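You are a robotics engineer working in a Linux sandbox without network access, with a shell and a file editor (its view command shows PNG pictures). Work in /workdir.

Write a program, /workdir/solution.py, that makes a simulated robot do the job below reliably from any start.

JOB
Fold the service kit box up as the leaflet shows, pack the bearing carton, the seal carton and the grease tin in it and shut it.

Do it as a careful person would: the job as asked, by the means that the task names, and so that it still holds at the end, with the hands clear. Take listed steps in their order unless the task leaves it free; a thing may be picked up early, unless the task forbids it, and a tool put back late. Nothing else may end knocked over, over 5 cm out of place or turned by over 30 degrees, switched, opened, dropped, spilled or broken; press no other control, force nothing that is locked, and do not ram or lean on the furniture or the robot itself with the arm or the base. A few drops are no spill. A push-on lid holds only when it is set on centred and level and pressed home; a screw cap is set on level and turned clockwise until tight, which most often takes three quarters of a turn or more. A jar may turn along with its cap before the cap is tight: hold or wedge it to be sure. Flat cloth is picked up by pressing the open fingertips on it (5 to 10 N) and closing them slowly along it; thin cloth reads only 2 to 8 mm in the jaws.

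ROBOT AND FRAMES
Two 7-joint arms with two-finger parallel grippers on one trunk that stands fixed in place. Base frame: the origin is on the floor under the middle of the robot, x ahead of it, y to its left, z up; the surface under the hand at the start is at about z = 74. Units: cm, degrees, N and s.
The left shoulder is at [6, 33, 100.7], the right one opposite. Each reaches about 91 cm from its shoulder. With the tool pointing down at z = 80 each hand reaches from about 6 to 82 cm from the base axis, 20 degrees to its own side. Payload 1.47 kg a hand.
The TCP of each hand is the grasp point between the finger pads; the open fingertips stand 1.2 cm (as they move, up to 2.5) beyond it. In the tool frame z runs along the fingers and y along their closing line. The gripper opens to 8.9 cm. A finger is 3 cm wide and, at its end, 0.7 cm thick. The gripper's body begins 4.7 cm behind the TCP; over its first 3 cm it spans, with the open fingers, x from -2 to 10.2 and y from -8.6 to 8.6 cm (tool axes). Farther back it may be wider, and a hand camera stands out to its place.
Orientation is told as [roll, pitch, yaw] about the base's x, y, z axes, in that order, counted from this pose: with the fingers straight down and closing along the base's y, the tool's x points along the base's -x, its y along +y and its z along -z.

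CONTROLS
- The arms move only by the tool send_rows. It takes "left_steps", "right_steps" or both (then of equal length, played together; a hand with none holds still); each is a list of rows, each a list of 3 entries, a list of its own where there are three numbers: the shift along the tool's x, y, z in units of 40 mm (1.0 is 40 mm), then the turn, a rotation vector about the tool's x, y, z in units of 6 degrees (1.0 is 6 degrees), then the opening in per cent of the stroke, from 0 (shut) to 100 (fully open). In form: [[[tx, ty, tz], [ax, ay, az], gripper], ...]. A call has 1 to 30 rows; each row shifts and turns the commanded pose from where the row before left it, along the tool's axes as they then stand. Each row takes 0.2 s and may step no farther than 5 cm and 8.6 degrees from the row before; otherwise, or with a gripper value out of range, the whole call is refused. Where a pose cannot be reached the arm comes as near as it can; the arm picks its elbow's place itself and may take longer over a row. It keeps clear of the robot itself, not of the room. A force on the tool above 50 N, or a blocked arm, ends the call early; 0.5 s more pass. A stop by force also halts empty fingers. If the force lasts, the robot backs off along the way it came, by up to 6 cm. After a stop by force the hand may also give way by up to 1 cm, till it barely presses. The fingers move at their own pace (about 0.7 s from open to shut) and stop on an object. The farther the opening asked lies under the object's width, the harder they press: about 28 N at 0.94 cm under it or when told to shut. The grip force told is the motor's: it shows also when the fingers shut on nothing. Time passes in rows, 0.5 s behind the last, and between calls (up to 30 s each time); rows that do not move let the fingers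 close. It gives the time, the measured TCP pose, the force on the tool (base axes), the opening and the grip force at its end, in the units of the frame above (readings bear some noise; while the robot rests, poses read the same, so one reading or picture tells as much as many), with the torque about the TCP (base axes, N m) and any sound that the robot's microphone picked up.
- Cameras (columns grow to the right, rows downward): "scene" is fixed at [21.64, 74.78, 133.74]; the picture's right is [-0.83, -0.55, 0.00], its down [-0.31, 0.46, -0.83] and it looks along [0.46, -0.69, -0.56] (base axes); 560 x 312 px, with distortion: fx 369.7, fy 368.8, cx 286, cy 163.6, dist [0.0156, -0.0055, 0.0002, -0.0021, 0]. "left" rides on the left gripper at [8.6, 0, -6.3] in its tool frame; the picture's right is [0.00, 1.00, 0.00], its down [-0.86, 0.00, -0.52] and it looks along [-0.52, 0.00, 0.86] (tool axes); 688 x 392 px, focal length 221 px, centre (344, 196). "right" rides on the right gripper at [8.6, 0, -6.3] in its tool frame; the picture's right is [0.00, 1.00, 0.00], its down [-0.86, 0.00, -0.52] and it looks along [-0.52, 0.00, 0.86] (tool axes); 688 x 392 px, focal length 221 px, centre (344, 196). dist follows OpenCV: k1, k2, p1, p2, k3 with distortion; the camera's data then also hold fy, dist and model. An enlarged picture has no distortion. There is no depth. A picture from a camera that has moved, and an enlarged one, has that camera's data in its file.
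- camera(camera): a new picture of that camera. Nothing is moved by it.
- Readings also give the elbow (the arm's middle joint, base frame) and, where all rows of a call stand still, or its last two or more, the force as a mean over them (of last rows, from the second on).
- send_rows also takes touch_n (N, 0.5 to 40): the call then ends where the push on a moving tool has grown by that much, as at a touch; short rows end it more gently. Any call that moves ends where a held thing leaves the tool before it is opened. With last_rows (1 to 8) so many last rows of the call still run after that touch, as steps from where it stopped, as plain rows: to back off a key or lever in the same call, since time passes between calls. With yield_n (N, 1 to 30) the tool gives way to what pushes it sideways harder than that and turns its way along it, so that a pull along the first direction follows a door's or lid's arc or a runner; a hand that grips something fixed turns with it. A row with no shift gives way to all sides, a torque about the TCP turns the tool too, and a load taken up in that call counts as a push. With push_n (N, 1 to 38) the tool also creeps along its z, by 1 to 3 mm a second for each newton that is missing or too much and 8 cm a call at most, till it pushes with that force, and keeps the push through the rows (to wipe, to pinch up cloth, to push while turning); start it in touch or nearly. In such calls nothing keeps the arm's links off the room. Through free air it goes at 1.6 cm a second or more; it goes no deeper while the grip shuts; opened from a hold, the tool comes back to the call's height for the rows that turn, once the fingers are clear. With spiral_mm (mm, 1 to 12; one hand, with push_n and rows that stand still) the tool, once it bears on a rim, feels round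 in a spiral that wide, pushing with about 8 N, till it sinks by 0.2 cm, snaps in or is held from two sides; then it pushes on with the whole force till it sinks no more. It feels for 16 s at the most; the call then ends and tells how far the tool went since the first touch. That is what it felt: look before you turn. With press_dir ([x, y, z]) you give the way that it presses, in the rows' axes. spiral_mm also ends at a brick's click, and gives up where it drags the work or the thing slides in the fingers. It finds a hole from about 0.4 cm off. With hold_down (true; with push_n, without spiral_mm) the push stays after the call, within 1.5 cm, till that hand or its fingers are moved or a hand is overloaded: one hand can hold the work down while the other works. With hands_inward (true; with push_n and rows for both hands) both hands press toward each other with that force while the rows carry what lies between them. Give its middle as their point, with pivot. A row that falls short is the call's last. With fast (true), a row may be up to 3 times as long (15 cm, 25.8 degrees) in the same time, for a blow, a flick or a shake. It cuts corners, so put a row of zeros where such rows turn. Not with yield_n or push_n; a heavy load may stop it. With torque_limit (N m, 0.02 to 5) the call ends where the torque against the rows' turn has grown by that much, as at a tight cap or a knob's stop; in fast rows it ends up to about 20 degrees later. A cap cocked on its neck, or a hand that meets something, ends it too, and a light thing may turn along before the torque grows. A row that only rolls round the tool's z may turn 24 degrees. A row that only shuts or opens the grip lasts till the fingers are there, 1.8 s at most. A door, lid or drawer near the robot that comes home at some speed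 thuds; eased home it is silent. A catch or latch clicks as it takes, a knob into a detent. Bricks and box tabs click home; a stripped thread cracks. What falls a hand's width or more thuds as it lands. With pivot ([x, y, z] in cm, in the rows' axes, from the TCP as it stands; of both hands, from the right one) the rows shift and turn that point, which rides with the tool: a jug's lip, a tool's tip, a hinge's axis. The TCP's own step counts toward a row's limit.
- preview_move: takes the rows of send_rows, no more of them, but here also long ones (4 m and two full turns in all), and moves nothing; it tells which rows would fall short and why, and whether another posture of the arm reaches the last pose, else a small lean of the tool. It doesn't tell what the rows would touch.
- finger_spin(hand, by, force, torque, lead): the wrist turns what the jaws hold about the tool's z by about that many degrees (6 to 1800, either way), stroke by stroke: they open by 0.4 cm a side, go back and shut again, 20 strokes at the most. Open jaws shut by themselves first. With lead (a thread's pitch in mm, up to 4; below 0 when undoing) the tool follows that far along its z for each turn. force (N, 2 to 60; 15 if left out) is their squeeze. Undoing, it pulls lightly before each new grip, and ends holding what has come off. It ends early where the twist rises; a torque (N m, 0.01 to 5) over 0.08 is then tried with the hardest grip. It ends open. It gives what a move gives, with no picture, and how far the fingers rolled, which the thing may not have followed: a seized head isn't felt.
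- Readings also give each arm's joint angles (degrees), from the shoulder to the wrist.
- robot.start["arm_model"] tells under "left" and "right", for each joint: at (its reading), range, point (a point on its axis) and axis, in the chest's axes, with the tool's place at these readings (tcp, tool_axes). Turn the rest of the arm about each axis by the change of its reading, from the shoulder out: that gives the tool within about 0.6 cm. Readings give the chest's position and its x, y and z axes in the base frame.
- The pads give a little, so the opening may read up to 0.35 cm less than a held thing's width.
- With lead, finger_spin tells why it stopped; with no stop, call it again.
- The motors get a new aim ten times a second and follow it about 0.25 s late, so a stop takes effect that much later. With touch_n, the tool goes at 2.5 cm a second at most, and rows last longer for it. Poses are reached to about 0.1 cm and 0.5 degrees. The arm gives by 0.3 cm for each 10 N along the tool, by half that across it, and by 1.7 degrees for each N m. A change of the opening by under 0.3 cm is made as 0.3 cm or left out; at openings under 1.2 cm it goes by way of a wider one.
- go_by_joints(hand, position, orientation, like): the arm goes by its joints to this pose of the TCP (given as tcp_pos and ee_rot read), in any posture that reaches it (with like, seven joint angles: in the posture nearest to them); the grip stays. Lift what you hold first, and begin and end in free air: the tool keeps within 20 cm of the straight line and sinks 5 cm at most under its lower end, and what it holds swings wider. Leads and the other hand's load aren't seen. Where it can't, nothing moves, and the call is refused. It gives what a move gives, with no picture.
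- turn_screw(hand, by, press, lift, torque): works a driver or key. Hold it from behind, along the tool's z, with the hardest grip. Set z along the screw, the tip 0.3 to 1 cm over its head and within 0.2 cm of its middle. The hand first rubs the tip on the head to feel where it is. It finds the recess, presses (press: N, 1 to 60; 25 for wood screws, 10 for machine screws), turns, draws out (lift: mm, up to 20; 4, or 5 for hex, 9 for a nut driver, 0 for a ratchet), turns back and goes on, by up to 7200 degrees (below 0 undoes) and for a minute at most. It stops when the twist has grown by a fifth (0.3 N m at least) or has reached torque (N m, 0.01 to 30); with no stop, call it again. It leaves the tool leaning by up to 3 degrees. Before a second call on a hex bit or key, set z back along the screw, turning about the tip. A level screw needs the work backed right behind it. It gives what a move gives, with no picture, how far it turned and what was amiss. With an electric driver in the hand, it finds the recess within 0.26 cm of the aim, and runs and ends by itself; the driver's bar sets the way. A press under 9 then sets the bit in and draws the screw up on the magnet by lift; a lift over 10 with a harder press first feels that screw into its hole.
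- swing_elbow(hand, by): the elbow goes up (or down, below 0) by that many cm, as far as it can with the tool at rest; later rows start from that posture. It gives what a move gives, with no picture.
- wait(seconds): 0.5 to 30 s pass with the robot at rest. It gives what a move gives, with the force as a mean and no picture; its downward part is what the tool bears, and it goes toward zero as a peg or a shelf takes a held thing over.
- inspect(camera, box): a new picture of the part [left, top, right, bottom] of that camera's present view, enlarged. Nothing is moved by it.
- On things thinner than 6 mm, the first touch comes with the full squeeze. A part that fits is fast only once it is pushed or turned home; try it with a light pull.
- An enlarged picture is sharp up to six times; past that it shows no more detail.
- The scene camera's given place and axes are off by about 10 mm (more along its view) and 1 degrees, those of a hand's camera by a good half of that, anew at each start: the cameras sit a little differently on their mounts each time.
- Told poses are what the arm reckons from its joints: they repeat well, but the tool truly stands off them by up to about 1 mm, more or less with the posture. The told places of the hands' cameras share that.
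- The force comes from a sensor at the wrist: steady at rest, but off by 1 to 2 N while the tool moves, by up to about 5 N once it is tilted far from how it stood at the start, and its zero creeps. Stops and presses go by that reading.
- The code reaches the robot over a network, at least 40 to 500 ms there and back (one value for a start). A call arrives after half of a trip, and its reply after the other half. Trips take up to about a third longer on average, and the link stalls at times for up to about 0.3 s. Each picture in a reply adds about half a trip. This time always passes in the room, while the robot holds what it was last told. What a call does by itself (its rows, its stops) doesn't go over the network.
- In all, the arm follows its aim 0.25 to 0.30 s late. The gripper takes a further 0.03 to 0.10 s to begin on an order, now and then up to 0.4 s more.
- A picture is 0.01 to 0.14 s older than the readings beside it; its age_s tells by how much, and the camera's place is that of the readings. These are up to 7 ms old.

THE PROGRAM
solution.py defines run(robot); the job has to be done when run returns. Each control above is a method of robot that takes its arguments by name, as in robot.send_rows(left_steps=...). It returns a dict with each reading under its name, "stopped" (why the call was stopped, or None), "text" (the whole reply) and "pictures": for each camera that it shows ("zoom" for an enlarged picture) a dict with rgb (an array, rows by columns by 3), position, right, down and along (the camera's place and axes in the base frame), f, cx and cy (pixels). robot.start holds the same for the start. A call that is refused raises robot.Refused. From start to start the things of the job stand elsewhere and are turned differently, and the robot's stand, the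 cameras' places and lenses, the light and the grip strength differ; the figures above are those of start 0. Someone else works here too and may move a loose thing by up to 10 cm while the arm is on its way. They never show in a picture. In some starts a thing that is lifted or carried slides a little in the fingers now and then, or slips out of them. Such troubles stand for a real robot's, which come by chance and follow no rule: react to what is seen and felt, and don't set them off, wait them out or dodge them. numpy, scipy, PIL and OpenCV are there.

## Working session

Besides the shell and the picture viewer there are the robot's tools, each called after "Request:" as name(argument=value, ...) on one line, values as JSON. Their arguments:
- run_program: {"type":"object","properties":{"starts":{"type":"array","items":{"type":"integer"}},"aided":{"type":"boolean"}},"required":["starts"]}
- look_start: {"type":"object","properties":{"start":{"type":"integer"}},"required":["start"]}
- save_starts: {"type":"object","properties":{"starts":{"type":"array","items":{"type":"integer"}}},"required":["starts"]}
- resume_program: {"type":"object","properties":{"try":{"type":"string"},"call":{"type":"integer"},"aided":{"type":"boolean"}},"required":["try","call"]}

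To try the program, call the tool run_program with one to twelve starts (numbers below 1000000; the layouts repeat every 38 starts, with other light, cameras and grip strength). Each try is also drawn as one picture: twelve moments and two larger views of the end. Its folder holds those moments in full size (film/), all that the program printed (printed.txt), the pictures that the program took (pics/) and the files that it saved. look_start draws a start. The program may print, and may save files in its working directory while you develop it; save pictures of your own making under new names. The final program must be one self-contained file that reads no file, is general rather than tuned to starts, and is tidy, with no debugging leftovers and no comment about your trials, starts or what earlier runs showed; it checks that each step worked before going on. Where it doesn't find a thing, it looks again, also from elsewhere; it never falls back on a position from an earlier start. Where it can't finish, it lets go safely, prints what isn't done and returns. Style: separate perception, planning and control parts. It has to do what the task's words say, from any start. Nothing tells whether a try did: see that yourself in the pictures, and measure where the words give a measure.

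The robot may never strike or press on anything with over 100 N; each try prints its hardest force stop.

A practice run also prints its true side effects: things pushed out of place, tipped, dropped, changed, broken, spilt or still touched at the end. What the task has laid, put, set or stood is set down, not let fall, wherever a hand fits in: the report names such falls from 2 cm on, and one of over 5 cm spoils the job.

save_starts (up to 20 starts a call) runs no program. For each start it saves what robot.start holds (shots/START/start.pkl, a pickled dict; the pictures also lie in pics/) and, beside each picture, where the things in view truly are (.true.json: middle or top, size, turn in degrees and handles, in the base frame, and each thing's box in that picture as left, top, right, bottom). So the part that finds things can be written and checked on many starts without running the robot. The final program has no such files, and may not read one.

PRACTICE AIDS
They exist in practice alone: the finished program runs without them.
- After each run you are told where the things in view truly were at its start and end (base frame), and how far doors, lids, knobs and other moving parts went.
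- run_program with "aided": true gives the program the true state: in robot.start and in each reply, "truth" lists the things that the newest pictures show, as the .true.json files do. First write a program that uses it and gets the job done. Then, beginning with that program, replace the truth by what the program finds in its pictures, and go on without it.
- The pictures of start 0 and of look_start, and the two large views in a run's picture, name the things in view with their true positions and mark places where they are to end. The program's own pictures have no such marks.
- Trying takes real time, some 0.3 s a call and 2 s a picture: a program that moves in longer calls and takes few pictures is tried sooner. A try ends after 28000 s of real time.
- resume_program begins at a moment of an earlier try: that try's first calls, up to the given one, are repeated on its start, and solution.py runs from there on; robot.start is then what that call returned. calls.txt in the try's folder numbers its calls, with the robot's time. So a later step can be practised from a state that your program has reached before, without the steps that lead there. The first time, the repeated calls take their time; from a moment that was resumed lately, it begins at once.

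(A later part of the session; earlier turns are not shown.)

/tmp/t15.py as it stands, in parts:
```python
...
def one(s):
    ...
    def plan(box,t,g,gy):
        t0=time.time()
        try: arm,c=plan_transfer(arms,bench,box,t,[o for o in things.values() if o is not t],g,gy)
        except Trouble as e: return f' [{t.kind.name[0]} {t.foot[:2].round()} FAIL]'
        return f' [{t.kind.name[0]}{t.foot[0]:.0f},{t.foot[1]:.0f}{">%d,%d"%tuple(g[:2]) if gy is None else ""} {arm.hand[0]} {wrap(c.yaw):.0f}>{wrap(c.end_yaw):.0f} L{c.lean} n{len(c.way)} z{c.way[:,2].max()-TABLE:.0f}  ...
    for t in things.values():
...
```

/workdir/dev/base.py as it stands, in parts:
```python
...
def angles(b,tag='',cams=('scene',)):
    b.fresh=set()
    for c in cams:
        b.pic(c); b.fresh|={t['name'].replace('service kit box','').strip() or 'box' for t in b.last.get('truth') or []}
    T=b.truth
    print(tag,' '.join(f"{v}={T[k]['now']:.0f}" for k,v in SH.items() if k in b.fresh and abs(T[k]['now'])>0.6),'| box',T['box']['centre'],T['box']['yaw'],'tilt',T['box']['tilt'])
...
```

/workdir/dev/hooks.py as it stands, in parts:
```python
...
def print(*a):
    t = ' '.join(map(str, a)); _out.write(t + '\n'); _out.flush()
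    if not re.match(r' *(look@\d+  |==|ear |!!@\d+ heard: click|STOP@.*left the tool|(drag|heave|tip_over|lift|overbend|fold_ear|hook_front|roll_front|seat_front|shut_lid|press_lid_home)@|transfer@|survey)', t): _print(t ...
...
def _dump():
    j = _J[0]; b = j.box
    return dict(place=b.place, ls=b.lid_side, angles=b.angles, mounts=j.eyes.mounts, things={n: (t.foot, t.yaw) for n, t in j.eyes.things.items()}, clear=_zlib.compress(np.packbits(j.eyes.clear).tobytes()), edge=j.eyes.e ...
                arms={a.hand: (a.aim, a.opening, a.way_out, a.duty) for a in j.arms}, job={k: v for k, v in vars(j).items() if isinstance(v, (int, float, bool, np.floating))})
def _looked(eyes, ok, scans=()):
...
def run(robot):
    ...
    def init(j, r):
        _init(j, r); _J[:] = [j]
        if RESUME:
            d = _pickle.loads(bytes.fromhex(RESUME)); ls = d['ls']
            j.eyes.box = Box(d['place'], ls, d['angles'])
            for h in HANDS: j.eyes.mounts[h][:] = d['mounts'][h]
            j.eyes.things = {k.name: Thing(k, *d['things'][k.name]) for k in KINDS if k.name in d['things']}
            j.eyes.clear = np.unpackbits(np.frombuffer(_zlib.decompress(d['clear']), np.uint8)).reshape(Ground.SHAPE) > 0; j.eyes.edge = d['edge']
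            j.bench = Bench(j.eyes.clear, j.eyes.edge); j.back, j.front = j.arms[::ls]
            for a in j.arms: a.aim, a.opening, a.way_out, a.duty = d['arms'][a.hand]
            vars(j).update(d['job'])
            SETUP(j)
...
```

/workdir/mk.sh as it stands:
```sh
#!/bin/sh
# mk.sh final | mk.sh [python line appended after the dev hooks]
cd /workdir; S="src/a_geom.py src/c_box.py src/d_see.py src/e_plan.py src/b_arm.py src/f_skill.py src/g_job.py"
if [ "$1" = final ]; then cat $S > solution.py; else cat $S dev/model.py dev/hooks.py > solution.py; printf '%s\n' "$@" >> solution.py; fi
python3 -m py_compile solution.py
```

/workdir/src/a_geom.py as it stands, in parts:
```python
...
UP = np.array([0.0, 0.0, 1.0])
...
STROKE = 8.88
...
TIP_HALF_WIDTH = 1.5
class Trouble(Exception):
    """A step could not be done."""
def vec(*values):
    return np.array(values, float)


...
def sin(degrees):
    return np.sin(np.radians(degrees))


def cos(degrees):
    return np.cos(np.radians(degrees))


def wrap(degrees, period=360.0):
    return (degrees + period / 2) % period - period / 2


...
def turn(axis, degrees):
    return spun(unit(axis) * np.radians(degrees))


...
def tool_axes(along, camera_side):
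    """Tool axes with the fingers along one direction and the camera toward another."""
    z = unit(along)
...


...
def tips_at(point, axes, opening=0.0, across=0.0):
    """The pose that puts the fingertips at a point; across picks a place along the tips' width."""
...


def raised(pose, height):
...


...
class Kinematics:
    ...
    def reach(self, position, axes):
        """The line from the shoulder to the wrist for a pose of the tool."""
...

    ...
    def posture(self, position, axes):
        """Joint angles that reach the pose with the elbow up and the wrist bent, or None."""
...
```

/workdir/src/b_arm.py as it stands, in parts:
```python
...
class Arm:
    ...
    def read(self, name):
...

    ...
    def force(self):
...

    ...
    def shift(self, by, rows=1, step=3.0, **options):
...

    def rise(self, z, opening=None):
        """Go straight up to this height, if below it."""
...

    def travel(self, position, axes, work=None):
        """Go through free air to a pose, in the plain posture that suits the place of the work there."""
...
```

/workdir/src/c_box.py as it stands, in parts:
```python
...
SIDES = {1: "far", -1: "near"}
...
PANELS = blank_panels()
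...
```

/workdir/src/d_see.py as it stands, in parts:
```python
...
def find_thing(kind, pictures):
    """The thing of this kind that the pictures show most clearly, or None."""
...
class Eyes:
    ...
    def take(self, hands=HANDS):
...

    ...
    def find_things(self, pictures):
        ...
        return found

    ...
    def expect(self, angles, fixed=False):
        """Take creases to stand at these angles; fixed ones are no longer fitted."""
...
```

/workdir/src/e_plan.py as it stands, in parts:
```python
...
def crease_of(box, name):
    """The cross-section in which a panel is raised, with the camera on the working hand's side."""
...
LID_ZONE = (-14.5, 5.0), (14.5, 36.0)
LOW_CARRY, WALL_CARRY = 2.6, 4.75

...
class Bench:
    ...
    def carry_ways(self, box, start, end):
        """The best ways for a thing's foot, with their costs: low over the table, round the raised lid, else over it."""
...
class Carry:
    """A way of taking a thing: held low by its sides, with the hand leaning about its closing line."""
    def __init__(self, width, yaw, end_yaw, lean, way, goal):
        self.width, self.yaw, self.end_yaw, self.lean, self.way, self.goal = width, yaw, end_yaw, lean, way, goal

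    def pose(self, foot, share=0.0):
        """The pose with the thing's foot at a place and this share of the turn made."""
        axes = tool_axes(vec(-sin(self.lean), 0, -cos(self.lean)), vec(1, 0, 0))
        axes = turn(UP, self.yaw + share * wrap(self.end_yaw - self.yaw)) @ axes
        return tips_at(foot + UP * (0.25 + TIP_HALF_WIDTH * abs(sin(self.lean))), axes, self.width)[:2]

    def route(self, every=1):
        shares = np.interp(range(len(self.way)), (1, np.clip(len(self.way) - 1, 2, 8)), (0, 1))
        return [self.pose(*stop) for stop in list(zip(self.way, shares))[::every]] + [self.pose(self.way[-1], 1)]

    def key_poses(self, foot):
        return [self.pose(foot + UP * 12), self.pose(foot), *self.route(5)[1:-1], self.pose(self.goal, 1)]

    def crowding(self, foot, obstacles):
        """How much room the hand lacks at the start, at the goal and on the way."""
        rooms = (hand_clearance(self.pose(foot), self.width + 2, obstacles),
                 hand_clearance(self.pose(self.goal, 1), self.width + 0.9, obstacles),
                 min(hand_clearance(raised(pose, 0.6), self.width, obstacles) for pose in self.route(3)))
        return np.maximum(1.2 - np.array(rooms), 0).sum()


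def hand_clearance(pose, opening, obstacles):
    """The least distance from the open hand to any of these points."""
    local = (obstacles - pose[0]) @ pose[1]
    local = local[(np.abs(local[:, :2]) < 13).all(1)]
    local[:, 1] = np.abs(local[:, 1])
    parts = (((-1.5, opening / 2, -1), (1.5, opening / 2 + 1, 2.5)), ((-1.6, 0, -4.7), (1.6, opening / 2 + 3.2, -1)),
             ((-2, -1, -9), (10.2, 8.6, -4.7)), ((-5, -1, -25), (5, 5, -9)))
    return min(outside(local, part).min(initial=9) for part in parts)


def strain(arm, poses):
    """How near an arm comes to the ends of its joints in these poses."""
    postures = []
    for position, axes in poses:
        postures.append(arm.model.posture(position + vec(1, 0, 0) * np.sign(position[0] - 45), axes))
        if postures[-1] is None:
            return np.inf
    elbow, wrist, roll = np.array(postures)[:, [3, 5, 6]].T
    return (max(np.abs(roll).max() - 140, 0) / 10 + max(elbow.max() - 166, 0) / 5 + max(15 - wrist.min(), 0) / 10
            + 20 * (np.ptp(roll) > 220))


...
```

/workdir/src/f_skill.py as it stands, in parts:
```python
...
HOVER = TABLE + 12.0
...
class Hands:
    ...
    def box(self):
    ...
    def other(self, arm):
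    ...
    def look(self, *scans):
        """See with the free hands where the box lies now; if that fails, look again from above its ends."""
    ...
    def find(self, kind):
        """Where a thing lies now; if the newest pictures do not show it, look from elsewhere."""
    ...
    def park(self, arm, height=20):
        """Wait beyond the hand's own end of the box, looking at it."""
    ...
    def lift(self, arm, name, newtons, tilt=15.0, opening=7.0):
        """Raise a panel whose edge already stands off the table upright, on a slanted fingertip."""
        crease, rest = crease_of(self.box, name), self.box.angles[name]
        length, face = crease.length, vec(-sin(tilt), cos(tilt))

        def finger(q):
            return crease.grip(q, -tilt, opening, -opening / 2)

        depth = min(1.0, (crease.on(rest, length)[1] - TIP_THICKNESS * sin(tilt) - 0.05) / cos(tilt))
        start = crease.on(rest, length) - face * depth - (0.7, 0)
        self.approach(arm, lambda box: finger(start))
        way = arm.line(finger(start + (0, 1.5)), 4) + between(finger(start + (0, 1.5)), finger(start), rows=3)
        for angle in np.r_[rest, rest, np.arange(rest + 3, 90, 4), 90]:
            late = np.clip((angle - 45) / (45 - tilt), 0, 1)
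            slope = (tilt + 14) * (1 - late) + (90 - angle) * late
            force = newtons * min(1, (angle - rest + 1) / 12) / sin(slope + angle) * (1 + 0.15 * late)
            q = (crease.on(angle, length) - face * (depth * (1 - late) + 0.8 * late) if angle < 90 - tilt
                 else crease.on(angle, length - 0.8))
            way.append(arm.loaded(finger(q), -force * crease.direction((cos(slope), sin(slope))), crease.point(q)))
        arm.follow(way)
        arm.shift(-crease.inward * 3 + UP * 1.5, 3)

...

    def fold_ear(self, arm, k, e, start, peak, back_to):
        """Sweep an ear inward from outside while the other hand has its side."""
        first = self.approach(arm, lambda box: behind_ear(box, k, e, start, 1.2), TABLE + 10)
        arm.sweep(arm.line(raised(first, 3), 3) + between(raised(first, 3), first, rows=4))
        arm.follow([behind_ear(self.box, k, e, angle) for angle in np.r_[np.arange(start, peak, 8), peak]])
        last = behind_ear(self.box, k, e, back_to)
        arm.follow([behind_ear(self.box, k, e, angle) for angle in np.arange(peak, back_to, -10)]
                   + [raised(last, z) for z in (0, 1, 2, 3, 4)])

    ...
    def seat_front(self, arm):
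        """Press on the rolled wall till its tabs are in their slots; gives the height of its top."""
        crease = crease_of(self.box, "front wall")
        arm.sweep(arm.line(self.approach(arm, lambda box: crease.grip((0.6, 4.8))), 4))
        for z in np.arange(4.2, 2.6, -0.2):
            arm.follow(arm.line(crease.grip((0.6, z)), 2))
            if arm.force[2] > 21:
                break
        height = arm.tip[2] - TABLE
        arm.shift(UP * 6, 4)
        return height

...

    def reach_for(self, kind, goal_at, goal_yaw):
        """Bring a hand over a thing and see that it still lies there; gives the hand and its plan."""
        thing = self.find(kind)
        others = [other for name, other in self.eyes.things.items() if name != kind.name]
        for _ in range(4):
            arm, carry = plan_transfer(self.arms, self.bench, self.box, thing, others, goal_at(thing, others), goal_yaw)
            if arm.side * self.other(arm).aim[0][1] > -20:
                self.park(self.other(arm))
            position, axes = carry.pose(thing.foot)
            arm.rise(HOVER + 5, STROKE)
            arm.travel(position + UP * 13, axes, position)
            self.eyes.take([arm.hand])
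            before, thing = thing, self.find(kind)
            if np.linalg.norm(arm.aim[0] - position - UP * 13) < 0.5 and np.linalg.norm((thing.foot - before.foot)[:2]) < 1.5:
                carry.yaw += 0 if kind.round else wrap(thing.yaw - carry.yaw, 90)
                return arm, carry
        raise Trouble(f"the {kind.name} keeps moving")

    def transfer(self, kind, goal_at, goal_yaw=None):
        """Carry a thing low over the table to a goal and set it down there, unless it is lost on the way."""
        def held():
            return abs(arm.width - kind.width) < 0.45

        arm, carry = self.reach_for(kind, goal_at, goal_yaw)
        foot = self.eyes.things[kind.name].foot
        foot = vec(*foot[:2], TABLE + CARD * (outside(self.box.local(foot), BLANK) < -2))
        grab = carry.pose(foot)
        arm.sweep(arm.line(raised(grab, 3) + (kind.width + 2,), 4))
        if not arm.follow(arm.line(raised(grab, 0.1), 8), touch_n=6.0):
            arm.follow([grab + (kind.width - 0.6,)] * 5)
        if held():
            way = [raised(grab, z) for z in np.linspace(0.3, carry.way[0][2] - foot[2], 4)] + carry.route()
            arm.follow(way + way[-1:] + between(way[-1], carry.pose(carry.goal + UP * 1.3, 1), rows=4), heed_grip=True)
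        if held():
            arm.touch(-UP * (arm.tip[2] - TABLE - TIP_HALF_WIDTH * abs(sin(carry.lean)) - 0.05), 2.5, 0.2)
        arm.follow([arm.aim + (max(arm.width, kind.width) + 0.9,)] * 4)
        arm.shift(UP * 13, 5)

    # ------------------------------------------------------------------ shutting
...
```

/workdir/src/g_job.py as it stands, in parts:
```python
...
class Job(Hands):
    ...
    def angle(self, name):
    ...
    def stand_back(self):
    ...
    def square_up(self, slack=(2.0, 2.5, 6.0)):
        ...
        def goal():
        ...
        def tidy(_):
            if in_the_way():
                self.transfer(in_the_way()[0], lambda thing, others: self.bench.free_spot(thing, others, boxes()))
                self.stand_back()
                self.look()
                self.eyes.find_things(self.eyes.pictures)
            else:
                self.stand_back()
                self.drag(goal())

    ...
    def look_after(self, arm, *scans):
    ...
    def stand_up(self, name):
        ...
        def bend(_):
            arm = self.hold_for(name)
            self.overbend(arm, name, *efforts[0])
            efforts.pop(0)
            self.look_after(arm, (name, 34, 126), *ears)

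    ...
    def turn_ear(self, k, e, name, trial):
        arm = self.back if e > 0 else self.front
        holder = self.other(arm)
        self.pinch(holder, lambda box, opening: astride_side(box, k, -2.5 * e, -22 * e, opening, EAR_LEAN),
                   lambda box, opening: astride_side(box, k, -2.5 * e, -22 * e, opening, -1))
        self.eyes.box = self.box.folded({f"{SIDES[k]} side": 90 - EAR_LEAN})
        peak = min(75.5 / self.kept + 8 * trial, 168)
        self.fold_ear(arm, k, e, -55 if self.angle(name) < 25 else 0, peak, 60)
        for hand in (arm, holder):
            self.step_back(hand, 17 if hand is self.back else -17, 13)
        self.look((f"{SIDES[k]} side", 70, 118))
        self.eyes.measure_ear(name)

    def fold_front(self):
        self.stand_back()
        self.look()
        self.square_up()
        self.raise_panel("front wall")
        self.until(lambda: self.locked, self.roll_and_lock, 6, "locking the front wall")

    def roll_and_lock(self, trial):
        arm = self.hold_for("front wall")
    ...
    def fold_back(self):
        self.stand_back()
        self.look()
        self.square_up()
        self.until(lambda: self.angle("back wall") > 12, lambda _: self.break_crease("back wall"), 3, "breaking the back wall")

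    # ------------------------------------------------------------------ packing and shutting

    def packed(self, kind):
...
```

```bash
cd /workdir && cat > /tmp/sub.py <<'E'
def sub(p,*pairs):
    s=open(p).read()
    for a,b in pairs:
        if isinstance(a,tuple): a=s[s.index(a[0]):s.index(a[1])] if a[1] else s[s.index(a[0]):]
        assert a in s,a
        s=s.replace(a,b,1)
    open(p,'w').write(s)
E
python3 - <<'E'
exec(open('/tmp/sub.py').read())
sub('src/e_plan.py',
(("    def pose(self, foot, share=0.0):","def hand_clearance"),'''    def pose(self, foot, share=0.0):
        """The pose with the thing's foot at a place and this share of the turn made."""
        axes = turn(UP, self.yaw + share * wrap(self.end_yaw - self.yaw)) @ self.axes
        across = np.clip(self.lean / 35, -1.1, 1.1)
        return tips_at(foot + UP * (0.25 + (TIP_HALF_WIDTH - abs(across)) * abs(sin(self.lean))), axes, self.width, across)[:2]

    def route(self):
        shares = np.interp(range(len(self.way)), (1, np.clip(len(self.way) - 1, 2, 8)), (0, 1))
        return [self.pose(point, share) for point, share in zip(self.way, shares)] + [self.pose(self.way[-1], 1)]

    def poses(self, foot):
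        """All that the hand goes through, from over the thing to over the goal."""
        grab, release = self.pose(foot), self.pose(self.goal, 1)
        return [raised(grab, CARRY_HOVER), grab, *self.route()[1:-1:2], release, raised(release, CARRY_HOVER)]

    def crowding(self, poses, obstacles):
        """How much room the hand lacks at the start, at the goal and on the way."""
        rooms = (hand_clearance(poses[1], self.width + 2, obstacles), hand_clearance(poses[-2], self.width + 0.9, obstacles),
                 min(hand_clearance(raised(pose, 0.6), self.width, obstacles) for pose in poses[2:-2]))
        return np.maximum(1.2 - np.array(rooms), 0).sum()


'''),
('''self.width, self.yaw, self.end_yaw, self.lean, self.way, self.goal = width, yaw, end_yaw, lean, way, goal
''','''self.width, self.yaw, self.end_yaw, self.lean, self.way, self.goal = width, yaw, end_yaw, lean, way, goal
        self.axes = tool_axes(vec(-sin(lean), 0, -cos(lean)), vec(1, 0, 0))
'''),
("LOW_CARRY, WALL_CARRY = 2.6, 4.75","LOW_CARRY, WALL_CARRY, CARRY_HOVER = 2.6, 4.75, 12.0"),
(("def strain(arm, poses):",None),'''def stretches(arm, poses):
    return np.array([np.linalg.norm(arm.model.reach(*pose)) for pose in poses])


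def strain(arm, poses):
    """How near an arm comes to the ends of its joints in these poses."""
    stretch, postures = stretches(arm, poses), []
    for i in sorted({0, 1, stretch.argmin(), stretch.argmax(), len(poses) // 2, len(poses) - 2}):
        postures.append(arm.model.posture(*poses[i]))
        if postures[-1] is None:
            return np.inf
    elbow, wrist, roll = np.array(postures)[:, [3, 5, 6]].T
    return (max(np.abs(roll).max() - 140, 0) / 10 + 20 * (np.ptp(roll) > 220) + max(15 - wrist.min(), 0) / 10
            + max(elbow.max() - 166, 0) / 5 + max(40 - elbow.min(), 0) / 4)


def plan_transfer(arms, bench, box, thing, others, goal, goal_yaw):
    """Choose the hand and the way of taking a thing to a goal; goal_yaw lines its sides up there."""
    obstacles, options = bench.obstacles(box, others), []
    yaws = np.arange(0, 360, 30) if thing.kind.round else thing.yaw + np.arange(0, 360, 90)
    leans = (0, 10, -10, 18, -20) + (-30, -40, -50) * int(thing.foot[0] > 68)
    for (cost, way), yaw, lean in product(bench.carry_ways(box, thing.foot, goal), yaws[np.abs(wrap(yaws)) < 140], leans):
        for swing in (0,) if goal_yaw is None else (goal_yaw - yaw) % 90 - vec(0, 90):
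            carry = Carry(thing.kind.width, yaw, yaw + swing, lean, way, goal)
            poses = carry.poses(thing.foot)
            awkward = abs(lean) / 60 + (abs(wrap(yaw)) + abs(wrap(yaw + swing)) + 2 * abs(swing)) / 600
            for arm in arms:
                stretch, crossing = stretches(arm, poses).max(), max(-arm.side * thing.foot[1] - 5, 0)
                if stretch < 72.5:
                    options.append((cost + awkward + carry.crowding(poses, obstacles) + max(stretch - 69, 0) / 2
                                    + crossing / 5, arm, carry, poses))
    best, least = None, 15
    for cost, arm, carry, poses in sorted(options, key=lambda option: option[0])[:60]:
        if cost < least and (total := cost + strain(arm, poses)) < least:
            best, least = (arm, carry), total
    if not best:
        raise Trouble(f"the {thing.kind.name} is out of reach")
    return best
'''))
sub('src/f_skill.py',
(("    def reach_for(","    def transfer("),'''    def reach_for(self, kind, goal_at, goal_yaw):
        """Bring a hand over a thing and see that it still lies there; gives the hand and its plan."""
        thing, still = self.find(kind), False
        others = [other for name, other in self.eyes.things.items() if name != kind.name]
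        for _ in range(4):
            arm, carry = plan_transfer(self.arms, self.bench, self.box, thing, others, goal_at(thing, others), goal_yaw)
            if arm.side * self.other(arm).aim[0][1] > -20:
                self.park(self.other(arm))
            position, axes = carry.pose(thing.foot)
            arm.rise(HOVER + 5, STROKE)
            arm.travel(position + UP * CARRY_HOVER, axes, position)
            seen = find_thing(kind, self.eyes.take([arm.hand]))
            if still and not seen:
                return arm, carry
            before, thing = thing, self.find(kind)
            still = np.linalg.norm((thing.foot - before.foot)[:2]) < 1.5
            if still and seen:
                carry.yaw += 0 if kind.round else wrap(thing.yaw - carry.yaw, 90)
                return arm, carry
        raise Trouble(f"the {kind.name} keeps moving")

'''),
("        arm.shift(UP * 13, 5)\n","        arm.shift(UP * CARRY_HOVER, 5)\n"),
('''        crease, rest = crease_of(self.box, name), self.box.angles[name]
        length, face = crease.length, vec(-sin(tilt), cos(tilt))
''','''        crease = crease_of(self.box, name)
        length, face = crease.length, vec(-sin(tilt), cos(tilt))
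        rest = max(self.box.angles[name], np.degrees(0.6 / length))
'''),
("def fold_ear(self, arm, k, e, start, peak, back_to):","def fold_ear(self, arm, k, e, peak, start=-55, back_to=60):"),
("if arm.force[2] > 21:","if arm.force[2] > 27:"))
s=open('src/g_job.py').read()
import re
s=re.sub(r"self\.eyes\.box = self\.box\.folded\((\{.*\})\)",r"self.eyes.expect(\1)",s)
open('src/g_job.py','w').write(s)
sub('src/g_job.py',
('''        peak = min(75.5 / self.kept + 8 * trial, 168)
        self.fold_ear(arm, k, e, -55 if self.angle(name) < 25 else 0, peak, 60)
''','''        self.fold_ear(arm, k, e, min(82 / max(self.kept, 0.52) + 6 * trial, 168))
'''),
('''        self.look((f"{SIDES[k]} side", 70, 118))''','''        self.eyes.expect({name: 85})
        self.look((f"{SIDES[k]} side", 70, 118))'''),
('''self.look_after(arm, (name, 34, 126), *ears)''','''self.look_after(arm, (name, 34, 102), *ears)'''),
('''self.roll_and_lock, 6, "locking the front wall")
''','''self.roll_and_lock, 6, "locking the front wall")
        self.eyes.expect({name: 90 for name in PANELS if re.search("side|front|top|inner", name)}, fixed=True)
'''),
('''3, "breaking the back wall")
''','''3, "breaking the back wall")
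        self.seat_front(self.front)
        self.stand_back()
'''))
E
sed -i 's/ s{strain(arm,c.key_poses(t.foot)):.1f} c{c.crowding(t.foot,/ s{strain(arm,c.poses(t.foot)):.1f} c{c.crowding(c.poses(t.foot),/' /tmp/t15.py
sed -i "s/^    src={23/    if s==30: things['grease tin'].foot[:2]=85.7,20.1; things['bearing carton'].foot[:2]=81,-48\n    if s==19: things['grease tin'].foot[:2]=88,25\n    src={23/" /tmp/t15.py; sed -i 's/Pool(8)/Pool(2)/' /tmp/t15.py
OMP_NUM_THREADS=1 python3 /tmp/t15.py 0 4 9 19 23 24 28 30 | sed 's/.*||//'; python3 tools/th.py 063_start1 581 578; python3 tools/th.py 063_start53 566 574 561 562; grep -n "expect" src/g_job.py
```

```text
 [b66,-44 r -1>0 L0 n17 z5 s0.0 c1.5 x52-66 1s] [s60,-34 r 15>0 L0 n12 z5 s0.0 c1.4 x59-60 1s] [g66,47 l 0>0 L-10 n30 z5 s0.0 c1.0 x55-70 2s]
 [b66,-36 r -17>0 L-10 n27 z5 s0.0 c1.5 x52-70 1s] [s54,-36 r 33>0 L-10 n29 z5 s0.0 c1.4 x54-70 1s] [g66,46 l 90>90 L0 n20 z5 s0.0 c0.0 x55-66 2s]
 [b48,-34 r -15>0 L0 n12 z5 s0.0 c1.5 x48-48 1s] [s38,-38 r 13>0 L0 n15 z5 s0.0 c1.4 x38-55 1s] [g66,36 l 0>0 L-10 n24 z5 s0.0 c1.0 x52-66 2s]
 [b59,-34 r 52>90 L0 n13 z5 s0.0 c1.3 x47-59 1s] [s48,-36 r -9>0 L0 n13 z5 s0.0 c1.4 x48-54 1s] [g88,25 l -30>-90 L-40 n23 z5 s0.0 c7.2 x50-88 3s]
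 [b56,-36 r -18>0 L0 n27 z5 s0.0 c1.5 x39-57 1s] [s36,-38 r -14>0 L0 n31 z5 s0.0 c1.4 x36-57 1s] [g36,36 l 90>90 L0 n16 z5 s0.0 c0.0 x36-42 2s]
 [b62,-32 r -7>0 L0 n15 z5 s0.0 c1.5 x39-62 1s] [s46,-34 r -4>0 L0 n12 z5 s0.0 c1.4 x46-46 1s] [g36,36 l 0>0 L0 n32 z5 s0.0 c1.0 x36-57 2s]
 [b67,-44 r 40>0 L-10 n30 z5 s0.0 c1.5 x52-70 1s] [s56,-48 r -39>0 L-10 n31 z5 s0.0 c1.4 x56-70 1s] [g62,36 l 90>90 L0 n16 z5 s0.0 c0.0 x55-62 1s]
 [b81,-48 r -23>0 L-20 n31 z5 s0.0 c1.5 x52-81 1s] [s61,-49 r 41>0 L-10 n31 z5 s0.0 c1.4 x59-70 1s] [g86,20 l -30>-90 L-40 n16 z5 s0.2 c1.0 x55-86 3s]
28.554412126541138
[None, None, [58.2, 42.1, 74.2]]
[None, [54.1, -7.4, 73.7], [58.0, 42.0, 74.0]]
[[39.7, -10.9, 73.8], [47.3, -9.1, 74.0], [60.1, 34.9, 74.1]]
[[39.7, -10.6, 73.8], [47.3, -9.1, 74.0], [60.1, 34.8, 74.1]]
[[40.6, -8.5, 74.2], [47.6, -9.2, 73.9], [60.1, 34.7, 74.0]]
[[40.6, -8.0, 74.2], [47.5, -7.8, 73.9], [60.0, 35.1, 74.0]]
175:        self.eyes.expect({f"{SIDES[k]} side": 90 - EAR_LEAN})
179:        self.eyes.expect({name: 85})
189:        self.eyes.expect({name: 90 for name in PANELS if re.search("side|front|top|inner", name)}, fixed=True)
199:            self.eyes.expect({"wall top": 80, "inner wall": 98})
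202:            self.eyes.expect({"wall top": 54})
207:        self.eyes.expect({"wall top": 90, "inner wall": 89})
253:            self.eyes.expect({"back wall": 90, "lid": 92, "flap": 87})
```

```bash
cd /workdir && python3 - <<'E'
exec(open('/tmp/sub.py').read())
sub('src/e_plan.py',
('''                if stretch < 72.5:
                    options.append((cost + awkward + carry.crowding(poses, obstacles) + max(stretch - 69, 0) / 2
                                    + crossing / 5, arm, carry, poses))
''','''                if stretch < 72.5 and (crowding := carry.crowding(poses, obstacles)) < 5:
                    options.append((cost + awkward + crowding + max(stretch - 69, 0) / 2 + crossing / 5, arm, carry, poses))
'''))
sub('src/f_skill.py',
('''        grab = carry.pose(foot)
        arm.sweep''','''        if np.linalg.norm(foot - carry.goal) < 0.8:
            return
        grab = carry.pose(foot)
        arm.sweep'''),
("        arm.shift(UP * CARRY_HOVER, 5)\n","        arm.shift(UP * CARRY_HOVER, 5)\n        self.eyes.take([arm.hand])\n        self.find(kind)\n"))
sub('src/g_job.py',
('''                self.look()
                self.eyes.find_things(self.eyes.pictures)
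''','''                self.look()
'''))
E
python3 - <<'E'
import glob,re
for d in sorted(glob.glob('/workdir/runs/06[123]_*')):
    dev=open(d+'/dev.txt').read(); log=open(d+'/log.txt').read()
    E={int(e.split()[0]):e for e in re.split(r'\n(?=\d)',log)}
    for n,k in re.findall(r'transfer@(\d+) (\w)',dev):
        n=int(n); W=dict(b=5,s=4.4,g=4.5)[k]
        for m in range(n-5,n):
            e=E.get(m,'')
            if 'held thing' in e:
                h='l' if "('left'" in e.split('\n')[0] else 'r'
                P=lambda e:re.search(h+r' p=(\[.*?\])',e).group(1)
                print(d[-11:],k,re.search(r'row \d+',e).group(0),P(E[m-1]),P(e))
    print(d[-11:],''.join(k for n,k in re.findall(r'transfer@(\d+) (\w)',dev)))
E
```

```text
Traceback (most recent call last):
  File "<stdin>", line 3, in <module>
FileNotFoundError: [Errno 2] No such file or directory: '/workdir/runs/061_start33/dev.txt'
```

```bash
cd /workdir && cat > /tmp/slips.py <<'E'
import glob,re,sys
for d in sorted(glob.glob('/workdir/runs/'+sys.argv[1]+'_*')):
    dev=open(d+'/dev.txt').read(); log=open(d+'/log.txt').read()
    E={int(e.split()[0]):e for e in re.split(r'\n(?=\d)',log)}; out=''
    for n,k in re.findall(r'transfer@(\d+) (\w)',dev):
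        n=int(n); out+=' '+k
        for m in range(n-6,n):
            e=E.get(m,'')
            if 'held thing' in e:
                h='l' if "('left'" in e.split('\n')[0] else 'r'
                P=lambda e:re.search(h+r' p=(\[.*?\])',e).group(1)
                out+=f"<{re.search(r'row \d+',e).group(0)} {P(E[m-1])} {P(e)}>"
    print(d[14:],out)
E
python3 /tmp/slips.py '06[23]'; python3 tools/lg.py 063_start53 519 524 r | cut -c1-150
```

```text
062_start0  b b s s b s g g
062_start10  s b b b b s s g
062_start15  b s g g
062_start23  b s s g b s s g b
062_start26  b g b s g
062_start4  b b s g b s<row 12 [76.18, -27.78, 76.97] [73.67, -13.74, 79.32]> s g<row 16 [65.93, 46.0, 76.66] [59.67, 21.28, 81.37]> g
063_start1  b b s s b s
063_start16  b s g g b s g
063_start24  g b s s g
063_start29  b b s g
063_start30  b b s s g
063_start53  b<row 11 [42.72, -38.0, 76.54] [41.92, -25.32, 79.14]> b s
063_start61  b s s g g b<row 14 [56.08, -36.08, 76.58] [58.86, -20.09, 79.13]> b s g<row 13 [36.01, 36.42, 76.91] [39.27, 18.95, 81.63]> g
063_start9  s g<row 6 [69.25, 13.27, 76.71] [69.18, 13.93, 79.23]> g b s g g
519 r 4 | r p=42.66 -37.97 79.42 r=0.1 -0.1 -155.2 F=-0.5 0.4 -0.5 w=7.0 j=-6 1 -2 149 0 30 -32
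520 r 8 touch_n 6.0 | r p=42.74 -38.01 76.63 r=0.1 -0.1 -155.7 F=-0.2 0.1 -0.4 w=7.0 j=-6 6 -2 150 0 24 -32
521 r 5 | r p=42.72 -38.0 76.54 r=0.1 0.0 -155.6 F=-0.1 0.3 -0.1 w=5.0 j=-6 6 -2 150 0 24 -32
522 r 24 stopped in row 11 r hand: the held thing l the tool; the comm | r p=41.92 -25.32 79.14 r=0.1 0.3 -173.6 F=-0.5 0.0 -0.4 w=4.4 j=4 1 8 150 0 2
523 r 4 | r p=41.93 -25.27 79.15 r=0.0 0.3 -173.4 F=-0.4 0.3 -0.3 w=5.92 j=4 1 8 150 0 29 6
524 r 5 | r p=41.84 -25.3 92.17 r=0.0 0.3 -173.4 F=-0.3 0.1 -0.3 w=5.92 j=5 -17 7 142 3 54 4
```

```bash
cd /workdir && python3 - <<'E'
exec(open('/tmp/sub.py').read())
sub('dev/hooks.py',("edge=j.eyes.edge,\n","edge=j.eyes.edge, fixed=j.eyes.fixed,\n"),("j.eyes.edge = d['edge']","j.eyes.edge = d['edge']; j.eyes.fixed = d.get('fixed', set())"))
E
./mk.sh && cp solution.py dev/sol_064.py
```

```text
(no output)
```

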